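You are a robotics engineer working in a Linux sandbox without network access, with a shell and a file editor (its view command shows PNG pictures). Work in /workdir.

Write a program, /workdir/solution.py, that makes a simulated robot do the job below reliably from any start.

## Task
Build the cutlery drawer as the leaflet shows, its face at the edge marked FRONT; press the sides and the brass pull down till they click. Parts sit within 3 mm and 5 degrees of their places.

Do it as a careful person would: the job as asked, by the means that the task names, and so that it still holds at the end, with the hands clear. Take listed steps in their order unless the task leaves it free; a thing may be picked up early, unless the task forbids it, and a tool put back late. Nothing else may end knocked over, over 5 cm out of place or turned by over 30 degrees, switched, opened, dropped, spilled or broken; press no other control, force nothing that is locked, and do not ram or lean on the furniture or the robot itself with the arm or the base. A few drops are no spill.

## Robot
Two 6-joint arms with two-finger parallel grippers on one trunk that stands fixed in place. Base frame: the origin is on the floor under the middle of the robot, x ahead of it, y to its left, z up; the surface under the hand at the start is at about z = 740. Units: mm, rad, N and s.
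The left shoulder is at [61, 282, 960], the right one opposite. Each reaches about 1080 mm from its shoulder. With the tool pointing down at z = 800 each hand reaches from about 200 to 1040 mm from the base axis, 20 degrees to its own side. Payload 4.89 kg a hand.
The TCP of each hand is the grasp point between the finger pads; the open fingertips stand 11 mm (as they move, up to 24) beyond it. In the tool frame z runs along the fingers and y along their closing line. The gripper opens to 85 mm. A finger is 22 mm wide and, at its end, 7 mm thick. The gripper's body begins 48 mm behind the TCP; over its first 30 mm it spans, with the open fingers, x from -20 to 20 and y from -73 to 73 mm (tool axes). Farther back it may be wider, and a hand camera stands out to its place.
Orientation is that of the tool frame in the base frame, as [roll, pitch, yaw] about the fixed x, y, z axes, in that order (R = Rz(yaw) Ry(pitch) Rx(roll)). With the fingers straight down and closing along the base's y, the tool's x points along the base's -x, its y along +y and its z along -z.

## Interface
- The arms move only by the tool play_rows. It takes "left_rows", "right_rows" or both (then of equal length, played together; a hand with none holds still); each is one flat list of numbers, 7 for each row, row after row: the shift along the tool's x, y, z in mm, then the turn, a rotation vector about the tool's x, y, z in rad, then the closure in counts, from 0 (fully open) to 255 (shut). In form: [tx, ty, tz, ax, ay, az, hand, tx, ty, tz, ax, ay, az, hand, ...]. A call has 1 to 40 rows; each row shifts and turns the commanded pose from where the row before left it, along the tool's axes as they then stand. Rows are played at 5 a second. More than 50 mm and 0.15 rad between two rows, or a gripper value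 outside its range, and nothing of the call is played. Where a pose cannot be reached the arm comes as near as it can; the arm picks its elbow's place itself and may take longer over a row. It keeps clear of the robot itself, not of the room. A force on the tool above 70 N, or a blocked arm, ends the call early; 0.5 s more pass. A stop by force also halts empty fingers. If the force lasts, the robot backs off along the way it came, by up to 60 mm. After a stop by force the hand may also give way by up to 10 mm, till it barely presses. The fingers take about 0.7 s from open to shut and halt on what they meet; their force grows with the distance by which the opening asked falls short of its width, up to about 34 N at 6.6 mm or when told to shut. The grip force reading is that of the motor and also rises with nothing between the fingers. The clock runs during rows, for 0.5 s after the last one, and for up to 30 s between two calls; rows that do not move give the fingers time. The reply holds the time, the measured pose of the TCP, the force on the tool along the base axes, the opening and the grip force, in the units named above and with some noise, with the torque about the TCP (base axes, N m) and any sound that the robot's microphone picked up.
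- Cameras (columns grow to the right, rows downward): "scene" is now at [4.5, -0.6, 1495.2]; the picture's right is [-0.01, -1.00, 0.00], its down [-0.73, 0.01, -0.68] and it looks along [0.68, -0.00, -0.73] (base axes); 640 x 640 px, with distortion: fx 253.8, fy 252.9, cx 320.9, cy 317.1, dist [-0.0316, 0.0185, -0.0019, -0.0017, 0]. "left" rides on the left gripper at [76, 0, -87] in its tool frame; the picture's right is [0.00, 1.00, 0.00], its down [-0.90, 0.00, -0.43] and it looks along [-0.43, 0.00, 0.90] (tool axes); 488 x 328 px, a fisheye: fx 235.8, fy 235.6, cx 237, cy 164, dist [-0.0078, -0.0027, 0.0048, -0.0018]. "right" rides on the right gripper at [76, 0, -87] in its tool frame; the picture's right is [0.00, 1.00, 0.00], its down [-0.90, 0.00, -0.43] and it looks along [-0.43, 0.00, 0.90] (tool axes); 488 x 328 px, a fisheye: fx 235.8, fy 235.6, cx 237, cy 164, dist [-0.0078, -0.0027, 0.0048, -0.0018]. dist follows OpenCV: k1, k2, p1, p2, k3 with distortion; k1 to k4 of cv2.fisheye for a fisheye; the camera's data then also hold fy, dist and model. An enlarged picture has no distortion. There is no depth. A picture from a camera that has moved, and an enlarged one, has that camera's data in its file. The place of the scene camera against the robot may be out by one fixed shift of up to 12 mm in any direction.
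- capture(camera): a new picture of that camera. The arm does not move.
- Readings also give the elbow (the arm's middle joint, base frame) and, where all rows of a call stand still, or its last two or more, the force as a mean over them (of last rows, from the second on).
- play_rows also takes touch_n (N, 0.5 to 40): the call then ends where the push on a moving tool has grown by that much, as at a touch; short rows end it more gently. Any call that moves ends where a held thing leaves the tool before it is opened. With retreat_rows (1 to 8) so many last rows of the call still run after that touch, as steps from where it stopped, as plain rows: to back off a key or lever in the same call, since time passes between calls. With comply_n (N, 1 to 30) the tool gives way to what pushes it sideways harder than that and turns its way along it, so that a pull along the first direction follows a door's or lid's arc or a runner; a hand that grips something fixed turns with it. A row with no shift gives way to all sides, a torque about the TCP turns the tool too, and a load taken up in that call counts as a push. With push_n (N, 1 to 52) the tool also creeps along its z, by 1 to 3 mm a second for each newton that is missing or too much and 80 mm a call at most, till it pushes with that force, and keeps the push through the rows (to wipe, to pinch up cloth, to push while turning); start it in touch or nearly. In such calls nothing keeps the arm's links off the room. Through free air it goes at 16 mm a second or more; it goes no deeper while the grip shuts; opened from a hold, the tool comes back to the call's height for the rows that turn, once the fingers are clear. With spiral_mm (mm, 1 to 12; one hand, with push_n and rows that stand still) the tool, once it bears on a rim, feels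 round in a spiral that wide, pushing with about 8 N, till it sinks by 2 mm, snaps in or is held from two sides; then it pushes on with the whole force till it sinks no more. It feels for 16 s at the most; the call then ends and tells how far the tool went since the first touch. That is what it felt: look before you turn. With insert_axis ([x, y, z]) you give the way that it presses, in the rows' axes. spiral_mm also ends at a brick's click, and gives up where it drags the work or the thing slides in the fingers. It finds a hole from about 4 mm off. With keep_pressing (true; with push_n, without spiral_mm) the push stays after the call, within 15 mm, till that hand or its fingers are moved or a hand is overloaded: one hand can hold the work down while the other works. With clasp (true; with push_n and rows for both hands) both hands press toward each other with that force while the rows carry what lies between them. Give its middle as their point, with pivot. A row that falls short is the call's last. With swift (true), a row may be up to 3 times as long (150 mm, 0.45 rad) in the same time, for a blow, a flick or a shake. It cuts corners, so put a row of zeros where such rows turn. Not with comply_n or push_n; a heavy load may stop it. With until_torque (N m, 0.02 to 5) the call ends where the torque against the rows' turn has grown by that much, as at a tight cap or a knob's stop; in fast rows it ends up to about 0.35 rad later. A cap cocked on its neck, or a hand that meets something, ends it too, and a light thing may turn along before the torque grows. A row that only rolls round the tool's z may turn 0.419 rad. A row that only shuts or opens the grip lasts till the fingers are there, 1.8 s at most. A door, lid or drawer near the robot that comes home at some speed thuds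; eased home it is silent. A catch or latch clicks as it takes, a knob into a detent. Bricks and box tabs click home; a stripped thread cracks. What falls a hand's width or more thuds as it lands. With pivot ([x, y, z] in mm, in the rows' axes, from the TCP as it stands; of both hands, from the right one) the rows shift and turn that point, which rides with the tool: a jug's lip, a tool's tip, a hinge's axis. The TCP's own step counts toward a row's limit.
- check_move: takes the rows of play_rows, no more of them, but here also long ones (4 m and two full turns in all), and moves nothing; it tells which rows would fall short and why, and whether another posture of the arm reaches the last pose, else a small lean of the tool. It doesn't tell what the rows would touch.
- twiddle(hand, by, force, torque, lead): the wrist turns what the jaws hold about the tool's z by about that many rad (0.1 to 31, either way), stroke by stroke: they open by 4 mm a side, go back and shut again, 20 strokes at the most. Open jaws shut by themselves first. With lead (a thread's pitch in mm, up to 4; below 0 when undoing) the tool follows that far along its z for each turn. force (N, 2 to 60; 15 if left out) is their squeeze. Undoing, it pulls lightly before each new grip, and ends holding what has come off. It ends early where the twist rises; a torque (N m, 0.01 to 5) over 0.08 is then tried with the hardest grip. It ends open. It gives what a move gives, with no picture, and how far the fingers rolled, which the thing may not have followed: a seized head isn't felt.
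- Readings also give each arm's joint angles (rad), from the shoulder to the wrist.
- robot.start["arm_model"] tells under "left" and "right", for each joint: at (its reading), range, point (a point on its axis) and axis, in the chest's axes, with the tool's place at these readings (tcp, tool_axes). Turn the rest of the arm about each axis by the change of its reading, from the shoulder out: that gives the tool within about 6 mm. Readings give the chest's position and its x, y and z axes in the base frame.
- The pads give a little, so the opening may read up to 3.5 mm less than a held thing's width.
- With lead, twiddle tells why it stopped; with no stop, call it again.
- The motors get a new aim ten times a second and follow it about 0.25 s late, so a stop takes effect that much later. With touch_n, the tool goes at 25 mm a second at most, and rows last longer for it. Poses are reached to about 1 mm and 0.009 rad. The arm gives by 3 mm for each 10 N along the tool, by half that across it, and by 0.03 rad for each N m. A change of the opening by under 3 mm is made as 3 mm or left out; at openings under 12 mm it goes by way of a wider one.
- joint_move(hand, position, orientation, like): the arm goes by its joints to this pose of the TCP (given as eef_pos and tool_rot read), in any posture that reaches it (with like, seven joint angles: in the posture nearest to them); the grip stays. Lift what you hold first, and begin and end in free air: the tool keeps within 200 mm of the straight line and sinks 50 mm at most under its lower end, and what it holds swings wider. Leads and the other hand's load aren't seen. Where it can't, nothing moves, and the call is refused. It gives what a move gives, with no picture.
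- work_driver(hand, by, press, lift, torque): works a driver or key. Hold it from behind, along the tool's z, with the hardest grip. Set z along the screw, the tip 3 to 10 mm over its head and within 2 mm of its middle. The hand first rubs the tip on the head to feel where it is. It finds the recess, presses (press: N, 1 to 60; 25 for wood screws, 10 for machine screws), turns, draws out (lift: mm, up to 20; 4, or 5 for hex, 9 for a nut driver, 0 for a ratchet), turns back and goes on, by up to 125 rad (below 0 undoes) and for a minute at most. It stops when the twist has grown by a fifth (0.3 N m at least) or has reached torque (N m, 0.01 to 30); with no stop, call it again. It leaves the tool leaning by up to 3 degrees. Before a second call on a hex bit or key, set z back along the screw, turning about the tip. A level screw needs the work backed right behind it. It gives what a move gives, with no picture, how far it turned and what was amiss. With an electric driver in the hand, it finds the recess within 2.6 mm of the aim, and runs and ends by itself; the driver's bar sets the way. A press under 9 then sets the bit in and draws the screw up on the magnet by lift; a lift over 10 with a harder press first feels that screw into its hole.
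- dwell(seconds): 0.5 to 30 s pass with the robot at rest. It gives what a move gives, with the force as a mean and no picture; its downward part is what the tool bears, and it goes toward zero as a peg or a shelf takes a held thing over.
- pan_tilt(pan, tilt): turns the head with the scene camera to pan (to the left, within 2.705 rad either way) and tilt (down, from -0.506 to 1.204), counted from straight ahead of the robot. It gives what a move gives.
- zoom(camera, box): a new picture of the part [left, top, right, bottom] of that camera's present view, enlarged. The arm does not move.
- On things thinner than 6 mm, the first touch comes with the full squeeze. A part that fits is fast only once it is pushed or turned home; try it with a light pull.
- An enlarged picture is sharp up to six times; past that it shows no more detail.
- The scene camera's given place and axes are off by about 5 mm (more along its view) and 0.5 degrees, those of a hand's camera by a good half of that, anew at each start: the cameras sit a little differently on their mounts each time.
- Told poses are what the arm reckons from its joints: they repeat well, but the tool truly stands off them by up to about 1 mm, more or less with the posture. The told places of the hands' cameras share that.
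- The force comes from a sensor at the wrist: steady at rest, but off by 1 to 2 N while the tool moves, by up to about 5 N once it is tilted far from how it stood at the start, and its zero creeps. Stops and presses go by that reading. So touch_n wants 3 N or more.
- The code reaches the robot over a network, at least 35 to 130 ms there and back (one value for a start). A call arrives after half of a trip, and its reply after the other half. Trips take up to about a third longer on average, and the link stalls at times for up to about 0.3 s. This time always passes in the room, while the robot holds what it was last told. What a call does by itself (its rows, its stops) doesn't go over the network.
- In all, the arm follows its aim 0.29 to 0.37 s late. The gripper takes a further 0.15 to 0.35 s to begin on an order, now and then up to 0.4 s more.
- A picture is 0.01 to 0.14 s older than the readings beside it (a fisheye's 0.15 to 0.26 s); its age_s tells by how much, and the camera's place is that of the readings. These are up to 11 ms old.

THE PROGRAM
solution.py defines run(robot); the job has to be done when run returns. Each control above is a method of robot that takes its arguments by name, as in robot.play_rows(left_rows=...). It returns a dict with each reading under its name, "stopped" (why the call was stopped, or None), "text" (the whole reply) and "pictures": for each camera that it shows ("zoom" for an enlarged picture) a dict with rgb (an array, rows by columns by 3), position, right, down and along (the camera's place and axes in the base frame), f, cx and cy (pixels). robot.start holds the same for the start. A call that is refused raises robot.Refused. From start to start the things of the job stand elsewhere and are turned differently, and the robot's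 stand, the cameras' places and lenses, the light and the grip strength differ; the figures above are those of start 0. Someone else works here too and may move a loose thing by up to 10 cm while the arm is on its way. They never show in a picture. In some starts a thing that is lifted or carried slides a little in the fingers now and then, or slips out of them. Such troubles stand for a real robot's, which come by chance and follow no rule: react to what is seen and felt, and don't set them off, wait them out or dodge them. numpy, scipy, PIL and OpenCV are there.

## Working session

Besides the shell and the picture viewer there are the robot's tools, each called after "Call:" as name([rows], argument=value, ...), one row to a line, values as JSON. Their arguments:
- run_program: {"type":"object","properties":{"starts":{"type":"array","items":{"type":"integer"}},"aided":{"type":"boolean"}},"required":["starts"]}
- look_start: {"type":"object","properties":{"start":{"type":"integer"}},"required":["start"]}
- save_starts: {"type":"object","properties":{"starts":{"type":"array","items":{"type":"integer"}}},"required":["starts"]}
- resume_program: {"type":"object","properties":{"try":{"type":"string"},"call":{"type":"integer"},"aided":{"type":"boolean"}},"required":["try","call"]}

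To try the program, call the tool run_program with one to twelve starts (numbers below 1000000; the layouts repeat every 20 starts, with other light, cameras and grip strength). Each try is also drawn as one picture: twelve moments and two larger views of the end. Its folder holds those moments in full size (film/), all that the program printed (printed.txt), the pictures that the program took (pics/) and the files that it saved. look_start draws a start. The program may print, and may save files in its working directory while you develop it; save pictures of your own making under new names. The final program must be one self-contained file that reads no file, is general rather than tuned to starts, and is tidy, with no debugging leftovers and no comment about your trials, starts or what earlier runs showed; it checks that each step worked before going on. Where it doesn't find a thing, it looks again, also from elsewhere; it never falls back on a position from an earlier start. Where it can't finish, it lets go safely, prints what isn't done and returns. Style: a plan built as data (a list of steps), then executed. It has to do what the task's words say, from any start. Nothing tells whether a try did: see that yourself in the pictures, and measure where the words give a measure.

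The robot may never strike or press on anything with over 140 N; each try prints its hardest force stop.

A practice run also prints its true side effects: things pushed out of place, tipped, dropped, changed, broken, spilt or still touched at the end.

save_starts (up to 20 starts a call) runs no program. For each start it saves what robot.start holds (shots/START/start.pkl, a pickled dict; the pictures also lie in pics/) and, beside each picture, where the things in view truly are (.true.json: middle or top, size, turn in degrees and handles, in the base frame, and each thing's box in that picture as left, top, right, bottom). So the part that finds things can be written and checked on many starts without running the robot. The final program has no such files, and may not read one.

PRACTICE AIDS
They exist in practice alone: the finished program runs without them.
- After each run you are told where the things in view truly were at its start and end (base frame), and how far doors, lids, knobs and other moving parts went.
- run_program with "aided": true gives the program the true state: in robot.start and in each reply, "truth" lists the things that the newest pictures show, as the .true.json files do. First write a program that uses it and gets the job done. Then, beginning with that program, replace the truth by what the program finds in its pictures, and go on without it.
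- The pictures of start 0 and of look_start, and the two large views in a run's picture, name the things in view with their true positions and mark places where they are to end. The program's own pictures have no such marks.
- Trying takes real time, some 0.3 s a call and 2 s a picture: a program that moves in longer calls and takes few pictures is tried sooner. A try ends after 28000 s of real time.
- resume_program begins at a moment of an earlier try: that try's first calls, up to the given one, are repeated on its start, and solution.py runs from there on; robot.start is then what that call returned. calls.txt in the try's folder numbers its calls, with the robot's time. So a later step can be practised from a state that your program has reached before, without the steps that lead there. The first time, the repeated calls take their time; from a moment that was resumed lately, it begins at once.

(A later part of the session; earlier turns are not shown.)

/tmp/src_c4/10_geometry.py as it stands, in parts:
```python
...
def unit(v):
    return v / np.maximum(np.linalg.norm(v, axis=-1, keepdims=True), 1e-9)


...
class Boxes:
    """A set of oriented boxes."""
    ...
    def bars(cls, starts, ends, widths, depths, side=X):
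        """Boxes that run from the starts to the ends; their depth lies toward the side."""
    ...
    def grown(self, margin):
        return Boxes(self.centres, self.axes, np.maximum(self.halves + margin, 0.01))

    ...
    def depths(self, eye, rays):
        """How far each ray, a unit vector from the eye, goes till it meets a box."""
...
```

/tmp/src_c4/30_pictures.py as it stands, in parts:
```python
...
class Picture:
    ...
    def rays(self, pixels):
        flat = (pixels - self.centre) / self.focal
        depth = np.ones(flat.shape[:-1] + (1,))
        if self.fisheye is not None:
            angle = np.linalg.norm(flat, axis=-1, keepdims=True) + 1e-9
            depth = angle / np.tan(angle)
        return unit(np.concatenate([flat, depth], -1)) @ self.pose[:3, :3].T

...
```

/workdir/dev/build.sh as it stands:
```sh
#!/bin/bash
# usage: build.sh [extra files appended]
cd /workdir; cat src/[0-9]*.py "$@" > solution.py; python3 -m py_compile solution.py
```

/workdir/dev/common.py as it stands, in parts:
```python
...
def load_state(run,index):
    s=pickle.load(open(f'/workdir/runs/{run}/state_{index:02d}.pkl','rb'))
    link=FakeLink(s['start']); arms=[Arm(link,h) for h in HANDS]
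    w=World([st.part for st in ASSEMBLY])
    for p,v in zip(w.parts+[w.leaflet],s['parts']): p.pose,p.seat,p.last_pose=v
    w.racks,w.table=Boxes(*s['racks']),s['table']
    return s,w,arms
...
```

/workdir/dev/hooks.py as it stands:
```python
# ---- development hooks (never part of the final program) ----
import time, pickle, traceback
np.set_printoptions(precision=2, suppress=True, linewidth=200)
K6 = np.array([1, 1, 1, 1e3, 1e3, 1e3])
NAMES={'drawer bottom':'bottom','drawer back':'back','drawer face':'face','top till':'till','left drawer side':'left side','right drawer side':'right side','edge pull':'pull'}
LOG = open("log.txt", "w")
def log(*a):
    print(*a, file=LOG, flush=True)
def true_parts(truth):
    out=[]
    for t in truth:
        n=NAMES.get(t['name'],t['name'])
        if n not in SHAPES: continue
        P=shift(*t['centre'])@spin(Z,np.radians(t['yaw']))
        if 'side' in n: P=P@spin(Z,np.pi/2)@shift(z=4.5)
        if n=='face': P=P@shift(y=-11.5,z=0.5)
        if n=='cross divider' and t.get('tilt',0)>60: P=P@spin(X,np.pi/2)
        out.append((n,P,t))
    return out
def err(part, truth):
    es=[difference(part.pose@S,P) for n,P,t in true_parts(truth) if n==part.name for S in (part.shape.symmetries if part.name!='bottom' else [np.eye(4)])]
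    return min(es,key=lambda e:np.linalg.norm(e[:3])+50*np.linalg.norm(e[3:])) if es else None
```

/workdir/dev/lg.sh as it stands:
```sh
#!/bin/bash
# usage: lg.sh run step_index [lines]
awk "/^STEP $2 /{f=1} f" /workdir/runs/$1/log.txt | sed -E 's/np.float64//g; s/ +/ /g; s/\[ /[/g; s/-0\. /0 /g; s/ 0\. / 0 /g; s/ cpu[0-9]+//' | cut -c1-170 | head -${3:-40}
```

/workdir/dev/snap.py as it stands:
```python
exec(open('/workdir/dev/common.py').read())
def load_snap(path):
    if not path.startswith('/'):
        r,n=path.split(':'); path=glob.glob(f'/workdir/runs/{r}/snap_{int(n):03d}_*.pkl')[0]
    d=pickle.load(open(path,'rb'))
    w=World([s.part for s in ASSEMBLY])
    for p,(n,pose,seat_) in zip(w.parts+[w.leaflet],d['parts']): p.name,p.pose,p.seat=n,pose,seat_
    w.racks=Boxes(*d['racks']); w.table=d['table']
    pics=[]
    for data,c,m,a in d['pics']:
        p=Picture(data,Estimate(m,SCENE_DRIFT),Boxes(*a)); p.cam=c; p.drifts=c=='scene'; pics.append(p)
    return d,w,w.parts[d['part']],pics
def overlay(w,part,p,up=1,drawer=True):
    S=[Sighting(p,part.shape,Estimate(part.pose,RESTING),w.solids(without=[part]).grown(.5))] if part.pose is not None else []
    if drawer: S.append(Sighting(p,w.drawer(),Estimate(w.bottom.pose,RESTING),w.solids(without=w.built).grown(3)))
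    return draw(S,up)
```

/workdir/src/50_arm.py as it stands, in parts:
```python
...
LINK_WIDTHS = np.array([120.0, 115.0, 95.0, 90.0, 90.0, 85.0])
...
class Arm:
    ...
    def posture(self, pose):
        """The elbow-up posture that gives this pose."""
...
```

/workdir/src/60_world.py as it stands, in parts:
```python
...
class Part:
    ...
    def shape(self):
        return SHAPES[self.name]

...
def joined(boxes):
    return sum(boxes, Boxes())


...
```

```bash
cd /workdir && bash dev/build.sh dev/hooks.py dev/hooks2.py && cat dev/brief.sh
```

```text
#!/bin/bash
# usage: brief.sh run_folder...  : one line a step
cd /workdir/runs
for r in "$@"; do echo "== $r $(tail -1 $r/log.txt | cut -c1-30)"; awk '/^STEP/{printf "| %s%s ", substr($4,1,2), substr($5,1,1)} /^   short/{printf "%s ",$2} /heard (snap|click)/{printf "snap "} /heard thud/{printf "THUD "} /SETBACK/{sub("SETBACK ","");printf "<%s> ",$0} /\] (find|hand_over|drag|set_down|press) /{printf "%s ",$4} /Traceback/{printf "EXC "} /force on the tool|blocked/{printf "FORCE "} END{print ""}' $r/log.txt | cut -c1-900; done
```

Call:
run_program(starts=[100,101,102,103,104,106,107,110,113,114,117,119], aided=true)

```text
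start 100: the program ran to its end; ended at 391 s after 243 calls; force stops 0; side effects: none; picture: runs/021_start100/film.png
truly, at the start (base frame, mm): drawer bottom middle [842.0, 29.0, 746.0], turned -90.0 degrees; inner front middle [725.0, -295.0, 784.0], turned -90.0 degrees; drawer back middle [770.0, -295.0, 784.0], turned -90.0 degrees; cross divider middle [620.0, -49.0, 762.0], turned 67.0 degrees; long divider middle [815.0, 310.0, 772.0], turned 0.0 degrees; long divider middle [815.0, 348.0, 772.0], turned 0.0 degrees; long divider middle [815.0, 386.0, 772.0], turned 0.0 degrees; short divider middle [769.0, 424.0, 772.0], turned 0.0 degrees; short divider middle [861.0, 424.0, 772.0], turned 0.0 degrees; drawer face middle [832.0, -295.0, 797.0], turned -90.0 degrees; top till middle [1065.0, -342.0, 751.0], turned -63.0 degrees; left drawer side middle [815.0, 269.0, 779.0], turned -90.0 degrees; right drawer side middle [815.0, 225.0, 779.0], turned -90.0 degrees; edge pull middle [960.0, 338.0, 748.0], turned 96.0 degrees
truly, at the end (base frame, mm): drawer bottom middle [704.0, 34.0, 746.0], turned -88.0 degrees; inner front middle [725.0, -295.0, 784.0], turned -90.0 degrees; drawer back middle [770.0, -295.0, 784.0], turned -90.0 degrees; cross divider middle [640.0, 421.0, 762.0], turned 67.0 degrees; long divider middle [815.0, 310.0, 772.0], turned 0.0 degrees; long divider middle [815.0, 348.0, 772.0], turned 0.0 degrees; long divider middle [815.0, 386.0, 772.0], turned 0.0 degrees; short divider middle [769.0, 424.0, 772.0], turned 0.0 degrees; short divider middle [861.0, 424.0, 772.0], turned 0.0 degrees; drawer face middle [832.0, -295.0, 797.0], turned -90.0 degrees; top till middle [1065.0, -342.0, 751.0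], turned -63.0 degrees; left drawer side middle [699.0, 156.0, 782.0], turned -88.0 degrees; right drawer side middle [741.0, 630.0, 779.0], turned -88.0 degrees; edge pull middle [960.0, 338.0, 748.0], turned 96.0 degrees
Given up: the drawer isn't where it was. Not done: building in the right side, building in the inner front, building in the back, building in the cross divider, building in the long divider, building in the long divider, building in the long divider, building in the short divider, building in the short divider, building in the face, building in the pull, building in the till, making sure of the catches.

start 101: the program ran to its end; ended at 1034 s after 561 calls; force stops 0; side effects: none; picture: runs/021_start101/film.png
truly, at the start (base frame, mm): drawer bottom middle [852.0, 54.0, 746.0], turned 90.0 degrees; inner front middle [775.0, -245.0, 784.0], turned -90.0 degrees; drawer back middle [820.0, -245.0, 784.0], turned -90.0 degrees; cross divider middle [660.0, -167.0, 762.0], turned -74.0 degrees; long divider middle [865.0, 360.0, 772.0], turned 0.0 degrees; long divider middle [865.0, 398.0, 772.0], turned 0.0 degrees; long divider middle [865.0, 436.0, 772.0], turned 0.0 degrees; short divider middle [819.0, 474.0, 772.0], turned 0.0 degrees; short divider middle [911.0, 474.0, 772.0], turned 0.0 degrees; drawer face middle [882.0, -245.0, 797.0], turned -90.0 degrees; top till middle [1107.0, -232.0, 751.0], turned 157.0 degrees; left drawer side middle [865.0, 319.0, 779.0], turned -90.0 degrees; right drawer side middle [865.0, 275.0, 779.0], turned -90.0 degrees; edge pull middle [1070.0, 344.0, 748.0], turned -2.0 degrees
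truly, at the end (base frame, mm): drawer bottom middle [734.0, 55.0, 746.0], turned 90.0 degrees; inner front middle [857.0, 56.0, 786.0], turned 90.0 degrees; drawer back middle [611.0, 53.0, 786.0], turned 90.0 degrees; cross divider middle [676.0, 54.0, 774.0], turned -90.0 degrees; long divider middle [767.0, -3.0, 774.0], turned 1.0 degrees; long divider middle [766.0, 55.0, 774.0], turned 1.0 degrees; long divider middle [767.0, 113.0, 774.0], turned 1.0 degrees; short divider middle [643.0, 15.0, 774.0], turned 1.0 degrees; short divider middle [644.0, 93.0, 774.0], turned 1.0 degrees; drawer face middle [867.0, 56.0, 790.0], turned 90.0 degrees; top till middle [646.0, 55.0, 808.0], turned -89.0 degrees; left drawer side middle [735.0, -68.0, 782.0], turned 91.0 degrees; right drawer side middle [733.0, 178.0, 782.0], turned 91.0 degrees; edge pull middle [888.0, 56.0, 830.0], turned 90.0 degrees

start 102: the program ran to its end; ended at 734 s after 441 calls; force stops 0; side effects: none; picture: runs/021_start102/film.png
truly, at the start (base frame, mm): drawer bottom middle [630.0, -107.0, 746.0], turned -8.0 degrees; inner front middle [675.0, -445.0, 784.0], turned -90.0 degrees; drawer back middle [720.0, -445.0, 784.0], turned -90.0 degrees; cross divider middle [545.0, -435.0, 762.0], turned 107.0 degrees; long divider middle [765.0, 160.0, 772.0], turned 0.0 degrees; long divider middle [765.0, 198.0, 772.0], turned 0.0 degrees; long divider middle [765.0, 236.0, 772.0], turned 0.0 degrees; short divider middle [719.0, 274.0, 772.0], turned 0.0 degrees; short divider middle [811.0, 274.0, 772.0], turned 0.0 degrees; drawer face middle [782.0, -445.0, 797.0], turned -90.0 degrees; top till middle [1009.0, -401.0, 751.0], turned -19.0 degrees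; left drawer side middle [765.0, 119.0, 779.0], turned -90.0 degrees; right drawer side middle [765.0, 75.0, 779.0], turned -90.0 degrees; edge pull middle [863.0, -85.0, 748.0], turned -108.0 degrees
truly, at the end (base frame, mm): drawer bottom middle [630.0, -107.0, 746.0], turned -8.0 degrees; inner front middle [614.0, -229.0, 786.0], turned -8.0 degrees; drawer back middle [648.0, 15.0, 786.0], turned -8.0 degrees; cross divider middle [639.0, -49.0, 774.0], turned -8.0 degrees; long divider middle [569.0, -130.0, 774.0], turned -98.0 degrees; long divider middle [627.0, -138.0, 774.0], turned -98.0 degrees; long divider middle [684.0, -147.0, 774.0], turned -98.0 degrees; short divider middle [605.0, -12.0, 774.0], turned -98.0 degrees; short divider middle [683.0, -22.0, 774.0], turned -98.0 degrees; drawer face middle [612.0, -240.0, 790.0], turned -8.0 degrees; top till middle [644.0, -18.0, 808.0], turned -8.0 degrees; left drawer side middle [509.0, -90.0, 782.0], turned -8.0 degrees; right drawer side middle [752.0, -124.0, 782.0], turned -8.0 degrees; edge pull middle [609.0, -261.0, 829.0], turned -8.0 degrees

start 103: the program ran to its end; ended at 845 s after 502 calls; force stops 0; side effects: none; picture: runs/021_start103/film.png
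truly, at the start (base frame, mm): drawer bottom middle [888.0, -49.0, 746.0], turned 178.0 degrees; inner front middle [775.0, -395.0, 784.0], turned -90.0 degrees; drawer back middle [820.0, -395.0, 784.0], turned -90.0 degrees; cross divider middle [667.0, -134.0, 762.0], turned -117.0 degrees; long divider middle [865.0, 210.0, 772.0], turned 0.0 degrees; long divider middle [865.0, 248.0, 772.0], turned 0.0 degrees; long divider middle [865.0, 286.0, 772.0], turned 0.0 degrees; short divider middle [819.0, 324.0, 772.0], turned 0.0 degrees; short divider middle [911.0, 324.0, 772.0], turned 0.0 degrees; drawer face middle [882.0, -395.0, 797.0], turned -90.0 degrees; top till middle [1106.0, -342.0, 751.0], turned 36.0 degrees; left drawer side middle [865.0, 169.0, 779.0], turned -90.0 degrees; right drawer side middle [865.0, 125.0, 779.0], turned -90.0 degrees; edge pull middle [861.0, 440.0, 748.0], turned -165.0 degrees
truly, at the end (base frame, mm): drawer bottom middle [738.0, -48.0, 746.0], turned -180.0 degrees; inner front middle [737.0, 75.0, 786.0], turned -180.0 degrees; drawer back middle [738.0, -171.0, 786.0], turned -180.0 degrees; cross divider middle [737.0, -106.0, 774.0], turned -180.0 degrees; long divider middle [795.0, -16.0, 774.0], turned -90.0 degrees; long divider middle [679.0, -15.0, 774.0], turned -90.0 degrees; long divider middle [737.0, -16.0, 774.0], turned -90.0 degrees; short divider middle [777.0, -139.0, 774.0], turned -90.0 degrees; short divider middle [699.0, -138.0, 774.0], turned -90.0 degrees; drawer face middle [737.0, 86.0, 790.0], turned -180.0 degrees; top till middle [738.0, -136.0, 808.0], turned 0.0 degrees; left drawer side middle [861.0, -47.0, 782.0], turned -180.0 degrees; right drawer side middle [615.0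, -48.0, 782.0], turned -180.0 degrees; edge pull middle [737.0, 106.0, 830.0], turned -180.0 degrees

start 104: the program ran to its end; ended at 897 s after 514 calls; force stops 0; side effects: none; picture: runs/021_start104/film.png
truly, at the start (base frame, mm): drawer bottom middle [834.0, -102.0, 746.0], turned -92.0 degrees; inner front middle [775.0, -445.0, 784.0], turned -90.0 degrees; drawer back middle [820.0, -445.0, 784.0], turned -90.0 degrees; cross divider middle [864.0, -257.0, 762.0], turned -4.0 degrees; long divider middle [865.0, 160.0, 772.0], turned 0.0 degrees; long divider middle [865.0, 198.0, 772.0], turned 0.0 degrees; long divider middle [865.0, 236.0, 772.0], turned 0.0 degrees; short divider middle [819.0, 274.0, 772.0], turned 0.0 degrees; short divider middle [911.0, 274.0, 772.0], turned 0.0 degrees; drawer face middle [936.0, -435.0, 787.0], turned 93.0 degrees; left drawer side middle [865.0, 119.0, 779.0], turned -90.0 degrees; right drawer side middle [865.0, 75.0, 779.0], turned -90.0 degrees; edge pull middle [873.0, 357.0, 748.0], turned 84.0 degrees
truly, at the end (base frame, mm): drawer bottom middle [733.0, -101.0, 746.0], turned -92.0 degrees; inner front middle [610.0, -96.0, 786.0], turned -92.0 degrees; drawer back middle [856.0, -106.0, 786.0], turned -92.0 degrees; cross divider middle [791.0, -103.0, 774.0], turned -92.0 degrees; long divider middle [703.0, -42.0, 774.0], turned -2.0 degrees; long divider middle [701.0, -100.0, 774.0], turned -2.0 degrees; long divider middle [698.0, -158.0, 774.0], turned -2.0 degrees; short divider middle [822.0, -143.0, 774.0], turned -2.0 degrees; short divider middle [825.0, -66.0, 774.0], turned -2.0 degrees; drawer face middle [599.0, -96.0, 790.0], turned -92.0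 degrees; top till middle [820.0, -104.0, 808.0], turned -92.0 degrees; left drawer side middle [738.0, 22.0, 782.0], turned -93.0 degrees; right drawer side middle [728.0, -224.0, 782.0], turned -92.0 degrees; edge pull middle [578.0, -95.0, 829.0], turned -92.0 degrees

start 106: the program ran to its end; ended at 923 s after 553 calls; force stops 0; side effects: none; picture: runs/021_start106/film.png
truly, at the start (base frame, mm): drawer bottom middle [772.0, -73.0, 746.0], turned -83.0 degrees; inner front middle [675.0, -395.0, 784.0], turned -90.0 degrees; drawer back middle [720.0, -395.0, 784.0], turned -90.0 degrees; cross divider middle [616.0, -174.0, 772.0], turned -145.0 degrees; long divider middle [765.0, 210.0, 772.0], turned 0.0 degrees; long divider middle [765.0, 248.0, 772.0], turned 0.0 degrees; long divider middle [765.0, 286.0, 772.0], turned 0.0 degrees; short divider middle [719.0, 324.0, 772.0], turned 0.0 degrees; short divider middle [811.0, 324.0, 772.0], turned 0.0 degrees; drawer face middle [782.0, -395.0, 797.0], turned -90.0 degrees; top till middle [941.0, -440.0, 751.0], turned -94.0 degrees; left drawer side middle [765.0, 169.0, 779.0], turned -90.0 degrees; right drawer side middle [765.0, 125.0, 779.0], turned -90.0 degrees; edge pull middle [1011.0, 216.0, 748.0], turned 98.0 degrees
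truly, at the end (base frame, mm): drawer bottom middle [672.0, -91.0, 746.0], turned -82.0 degrees; inner front middle [550.0, -109.0, 786.0], turned -82.0 degrees; drawer back middle [794.0, -73.0, 786.0], turned -82.0 degrees; cross divider middle [730.0, -82.0, 774.0], turned -82.0 degrees; long divider middle [632.0, -38.0, 774.0], turned 8.0 degrees; long divider middle [649.0, -153.0, 774.0], turned 9.0 degrees; long divider middle [641.0, -95.0, 774.0], turned 8.0 degrees; short divider middle [757.0, -39.0, 774.0], turned 9.0 degrees; short divider middle [768.0, -116.0, 774.0], turned 9.0 degrees; drawer face middle [540.0, -111.0, 790.0], turned -82.0 degrees; top till middle [760.0, -79.0, 808.0], turned -82.0 degrees; left drawer side middle [654.0, 31.0, 782.0], turned -82.0 degrees; right drawer side middle [690.0, -213.0, 782.0], turned -82.0 degrees; edge pull middle [519.0, -114.0, 829.0], turned -82.0 degrees

start 107: the program ran to its end; ended at 835 s after 509 calls; force stops 0; side effects: none; picture: runs/021_start107/film.png
truly, at the start (base frame, mm): drawer bottom middle [609.0, 91.0, 746.0], turned -90.0 degrees; inner front middle [625.0, -245.0, 784.0], turned -90.0 degrees; drawer back middle [670.0, -245.0, 784.0], turned -90.0 degrees; cross divider middle [599.0, -78.0, 762.0], turned -169.0 degrees; long divider middle [715.0, 360.0, 772.0], turned 0.0 degrees; long divider middle [715.0, 398.0, 772.0], turned 0.0 degrees; long divider middle [715.0, 436.0, 772.0], turned 0.0 degrees; short divider middle [669.0, 474.0, 772.0], turned 0.0 degrees; short divider middle [761.0, 474.0, 772.0], turned 0.0 degrees; drawer face middle [732.0, -245.0, 797.0], turned -90.0 degrees; top till middle [833.0, -288.0, 751.0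], turned 90.0 degrees; left drawer side middle [715.0, 319.0, 779.0], turned -90.0 degrees; right drawer side middle [715.0, 275.0, 779.0], turned -90.0 degrees; edge pull middle [838.0, 11.0, 748.0], turned 152.0 degrees
truly, at the end (base frame, mm): drawer bottom middle [612.0, 74.0, 746.0], turned -90.0 degrees; inner front middle [488.0, 73.0, 786.0], turned -90.0 degrees; drawer back middle [734.0, 75.0, 786.0], turned -90.0 degrees; cross divider middle [669.0, 74.0, 774.0], turned -90.0 degrees; long divider middle [579.0, 132.0, 774.0], turned 1.0 degrees; long divider middle [579.0, 74.0, 774.0], turned 1.0 degrees; long divider middle [579.0, 16.0, 774.0], turned 1.0 degrees; short divider middle [701.0, 113.0, 774.0], turned 1.0 degrees; short divider middle [702.0, 36.0, 774.0], turned 1.0 degrees; drawer face middle [478.0, 73.0, 790.0], turned -90.0 degrees; top till middle [700.0, 75.0, 808.0], turned 90.0 degrees; left drawer side middle [611.0, 197.0, 782.0], turned -90.0 degrees; right drawer side middle [612.0, -49.0, 782.0], turned -90.0 degrees; edge pull middle [457.0, 73.0, 829.0], turned -90.0 degrees

start 110: the program ran to its end; ended at 855 s after 530 calls; force stops 0; side effects: none; picture: runs/021_start110/film.png
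truly, at the start (base frame, mm): drawer bottom middle [736.0, 31.0, 746.0], turned 93.0 degrees; inner front middle [625.0, -295.0, 784.0], turned -90.0 degrees; drawer back middle [670.0, -295.0, 784.0], turned -90.0 degrees; cross divider middle [508.0, -86.0, 762.0], turned 63.0 degrees; long divider middle [715.0, 310.0, 772.0], turned 0.0 degrees; long divider middle [715.0, 348.0, 772.0], turned 0.0 degrees; long divider middle [715.0, 386.0, 772.0], turned 0.0 degrees; short divider middle [669.0, 424.0, 772.0], turned 0.0 degrees; short divider middle [761.0, 424.0, 772.0], turned 0.0 degrees; drawer face middle [732.0, -295.0, 797.0], turned -90.0 degrees; top till middle [864.0, -386.0, 751.0], turned -105.0 degrees; left drawer side middle [715.0, 269.0, 779.0], turned -90.0 degrees; right drawer side middle [715.0, 225.0, 779.0], turned -90.0 degrees; edge pull middle [973.0, 335.0, 748.0], turned -147.0 degrees
truly, at the end (base frame, mm): drawer bottom middle [670.0, 8.0, 746.0], turned 88.0 degrees; inner front middle [793.0, 2.0, 786.0], turned 88.0 degrees; drawer back middle [546.0, 13.0, 786.0], turned 88.0 degrees; cross divider middle [611.0, 10.0, 774.0], turned 88.0 degrees; long divider middle [700.0, -52.0, 774.0], turned -2.0 degrees; long divider middle [702.0, 6.0, 774.0], turned -2.0 degrees; long divider middle [704.0, 64.0, 774.0], turned -3.0 degrees; short divider middle [577.0, -27.0, 774.0], turned -3.0 degrees; short divider middle [580.0, 50.0, 774.0], turned -3.0 degrees; drawer face middle [803.0, 2.0, 790.0], turned 88.0 degrees; top till middle [581.0, 11.0, 808.0], turned -93.0 degrees; left drawer side middle [664.0, -115.0, 782.0], turned 88.0 degrees; right drawer side middle [675.0, 131.0, 782.0], turned 88.0 degrees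; edge pull middle [824.0, 1.0, 829.0], turned 88.0 degrees

start 113: the program ran to its end; ended at 399 s after 234 calls; force stops 0; side effects: none; picture: runs/021_start113/film.png
truly, at the start (base frame, mm): drawer bottom middle [804.0, -12.0, 746.0], turned 84.0 degrees; inner front middle [775.0, -345.0, 784.0], turned -90.0 degrees; drawer back middle [820.0, -345.0, 784.0], turned -90.0 degrees; cross divider middle [651.0, -299.0, 762.0], turned -62.0 degrees; long divider middle [865.0, 260.0, 772.0], turned 0.0 degrees; long divider middle [865.0, 298.0, 772.0], turned 0.0 degrees; long divider middle [865.0, 336.0, 772.0], turned 0.0 degrees; short divider middle [819.0, 374.0, 772.0], turned 0.0 degrees; short divider middle [911.0, 374.0, 772.0], turned 0.0 degrees; drawer face middle [882.0, -345.0, 797.0], turned -90.0 degrees; top till middle [1017.0, -411.0, 751.0], turned 64.0 degrees; left drawer side middle [865.0, 219.0, 779.0], turned -90.0 degrees; right drawer side middle [865.0, 175.0, 779.0], turned -90.0 degrees; edge pull middle [950.0, 460.0, 748.0], turned -65.0 degrees
truly, at the end (base frame, mm): drawer bottom middle [751.0, -19.0, 746.0], turned 78.0 degrees; inner front middle [775.0, -345.0, 784.0], turned -90.0 degrees; drawer back middle [820.0, -345.0, 784.0], turned -90.0 degrees; cross divider middle [651.0, -299.0, 762.0], turned -62.0 degrees; long divider middle [865.0, 260.0, 772.0], turned 0.0 degrees; long divider middle [865.0, 298.0, 772.0], turned 0.0 degrees; long divider middle [865.0, 336.0, 772.0], turned 0.0 degrees; short divider middle [819.0, 374.0, 772.0], turned 0.0 degrees; short divider middle [911.0, 374.0, 772.0], turned 0.0 degrees; drawer face middle [882.0, -345.0, 797.0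], turned -90.0 degrees; top till middle [1017.0, -411.0, 751.0], turned 64.0 degrees; left drawer side middle [724.0, -139.0, 782.0], turned 77.0 degrees; right drawer side middle [664.0, 350.0, 779.0], turned 167.0 degrees; edge pull middle [950.0, 460.0, 748.0], turned -65.0 degrees
Given up: the drawer isn't where it was. Not done: building in the right side, building in the inner front, building in the back, building in the cross divider, building in the long divider, building in the long divider, building in the long divider, building in the short divider, building in the short divider, building in the face, building in the pull, building in the till, making sure of the catches.

start 114: the program ran to its end; ended at 934 s after 520 calls; force stops 0; side effects: none; picture: runs/021_start114/film.png
truly, at the start (base frame, mm): drawer bottom middle [754.0, -78.0, 746.0], turned -95.0 degrees; inner front middle [725.0, -395.0, 784.0], turned -90.0 degrees; drawer back middle [770.0, -395.0, 784.0], turned -90.0 degrees; cross divider middle [611.0, -333.0, 746.0], turned 103.0 degrees; long divider middle [815.0, 210.0, 772.0], turned 0.0 degrees; long divider middle [815.0, 248.0, 772.0], turned 0.0 degrees; long divider middle [815.0, 286.0, 772.0], turned 0.0 degrees; short divider middle [769.0, 324.0, 772.0], turned 0.0 degrees; short divider middle [861.0, 324.0, 772.0], turned 0.0 degrees; drawer face middle [832.0, -395.0, 797.0], turned -90.0 degrees; top till middle [928.0, -402.0, 751.0], turned -81.0 degrees; left drawer side middle [815.0, 169.0, 779.0], turned -90.0 degrees; right drawer side middle [815.0, 125.0, 779.0], turned -90.0 degrees; edge pull middle [1039.0, 317.0, 748.0], turned -20.0 degrees
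truly, at the end (base frame, mm): drawer bottom middle [710.0, -53.0, 746.0], turned -89.0 degrees; inner front middle [586.0, -56.0, 786.0], turned -89.0 degrees; drawer back middle [832.0, -51.0, 786.0], turned -89.0 degrees; cross divider middle [767.0, -52.0, 774.0], turned 91.0 degrees; long divider middle [676.0, 4.0, 774.0], turned 1.0 degrees; long divider middle [678.0, -113.0, 774.0], turned 1.0 degrees; long divider middle [677.0, -54.0, 774.0], turned 1.0 degrees; short divider middle [799.0, -13.0, 774.0], turned 1.0 degrees; short divider middle [800.0, -90.0, 774.0], turned 1.0 degrees; drawer face middle [576.0, -56.0, 790.0], turned -89.0 degrees; top till middle [797.0, -51.0, 808.0], turned -89.0 degrees; left drawer side middle [707.0, 70.0, 782.0], turned -89.0 degrees; right drawer side middle [712.0, -176.0, 782.0], turned -89.0 degrees; edge pull middle [555.0, -56.0, 829.0], turned -89.0 degrees

start 117: the program ran to its end; ended at 1245 s after 753 calls; force stops 0; side effects: none; picture: runs/021_start117/film.png
truly, at the start (base frame, mm): drawer bottom middle [806.0, 4.0, 746.0], turned 93.0 degrees; inner front middle [725.0, -345.0, 784.0], turned -90.0 degrees; drawer back middle [770.0, -345.0, 784.0], turned -90.0 degrees; cross divider middle [787.0, -172.0, 762.0], turned -179.0 degrees; long divider middle [815.0, 260.0, 772.0], turned 0.0 degrees; long divider middle [815.0, 298.0, 772.0], turned 0.0 degrees; long divider middle [815.0, 336.0, 772.0], turned 0.0 degrees; short divider middle [769.0, 374.0, 772.0], turned 0.0 degrees; short divider middle [861.0, 374.0, 772.0], turned 0.0 degrees; drawer face middle [832.0, -345.0, 797.0], turned -90.0 degrees; top till middle [1002.0, -367.0, 751.0],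 turned -158.0 degrees; left drawer side middle [815.0, 219.0, 779.0], turned -90.0 degrees; right drawer side middle [815.0, 175.0, 779.0], turned -90.0 degrees; edge pull middle [1100.0, 312.0, 748.0], turned -172.0 degrees
truly, at the end (base frame, mm): drawer bottom middle [717.0, -35.0, 746.0], turned 94.0 degrees; inner front middle [840.0, -26.0, 786.0], turned 94.0 degrees; drawer back middle [594.0, -43.0, 786.0], turned 94.0 degrees; cross divider middle [660.0, -39.0, 774.0], turned 94.0 degrees; long divider middle [754.0, -90.0, 774.0], turned 4.0 degrees; long divider middle [750.0, -32.0, 774.0], turned 4.0 degrees; long divider middle [747.0, 25.0, 774.0], turned 4.0 degrees; short divider middle [629.0, -80.0, 774.0], turned 4.0 degrees; short divider middle [624.0, -2.0, 775.0], turned 4.0 degrees; drawer face middle [851.0, -25.0, 790.0], turned 94.0 degrees; top till middle [629.0, -42.0, 808.0], turned -86.0 degrees; left drawer side middle [726.0, -157.0, 782.0], turned 94.0 degrees; right drawer side middle [709.0, 88.0, 782.0], turned 94.0 degrees; edge pull middle [872.0, -24.0, 829.0], turned 94.0 degrees

start 119: the program ran to its end; ended at 838 s after 506 calls; force stops 0; side effects: none; picture: runs/021_start119/film.png
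truly, at the start (base frame, mm): drawer bottom middle [733.0, 29.0, 746.0], turned -175.0 degrees; inner front middle [625.0, -295.0, 784.0], turned -90.0 degrees; drawer back middle [670.0, -295.0, 784.0], turned -90.0 degrees; cross divider middle [518.0, -118.0, 762.0], turned -121.0 degrees; long divider middle [715.0, 310.0, 772.0], turned 0.0 degrees; long divider middle [715.0, 348.0, 772.0], turned 0.0 degrees; long divider middle [715.0, 386.0, 772.0], turned 0.0 degrees; short divider middle [669.0, 424.0, 772.0], turned 0.0 degrees; short divider middle [761.0, 424.0, 772.0], turned 0.0 degrees; drawer face middle [732.0, -295.0, 797.0], turned -90.0 degrees; top till middle [926.0, -271.0, 751.0], turned 26.0 degrees; left drawer side middle [715.0, 269.0, 779.0], turned -90.0 degrees; right drawer side middle [715.0, 225.0, 779.0], turned -90.0 degrees; edge pull middle [958.0, 444.0, 748.0], turned 11.0 degrees
truly, at the end (base frame, mm): drawer bottom middle [678.0, 13.0, 746.0], turned -174.0 degrees; inner front middle [667.0, 135.0, 786.0], turned -174.0 degrees; drawer back middle [691.0, -110.0, 786.0], turned -174.0 degrees; cross divider middle [684.0, -45.0, 774.0], turned -174.0 degrees; long divider middle [733.0, 50.0, 774.0], turned -84.0 degrees; long divider middle [618.0, 40.0, 774.0], turned -84.0 degrees; long divider middle [675.0, 44.0, 774.0], turned -84.0 degrees; short divider middle [726.0, -74.0, 774.0], turned -84.0 degrees; short divider middle [649.0, -81.0, 774.0], turned -85.0 degrees; drawer face middle [665.0, 146.0, 790.0], turned -174.0 degrees; top till middle [687.0, -75.0, 808.0], turned 6.0 degrees; left drawer side middle [801.0, 25.0, 782.0], turned -174.0 degrees; right drawer side middle [556.0, 0.0, 782.0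], turned -174.0 degrees; edge pull middle [663.0, 166.0, 829.0], turned -174.0 degrees
```

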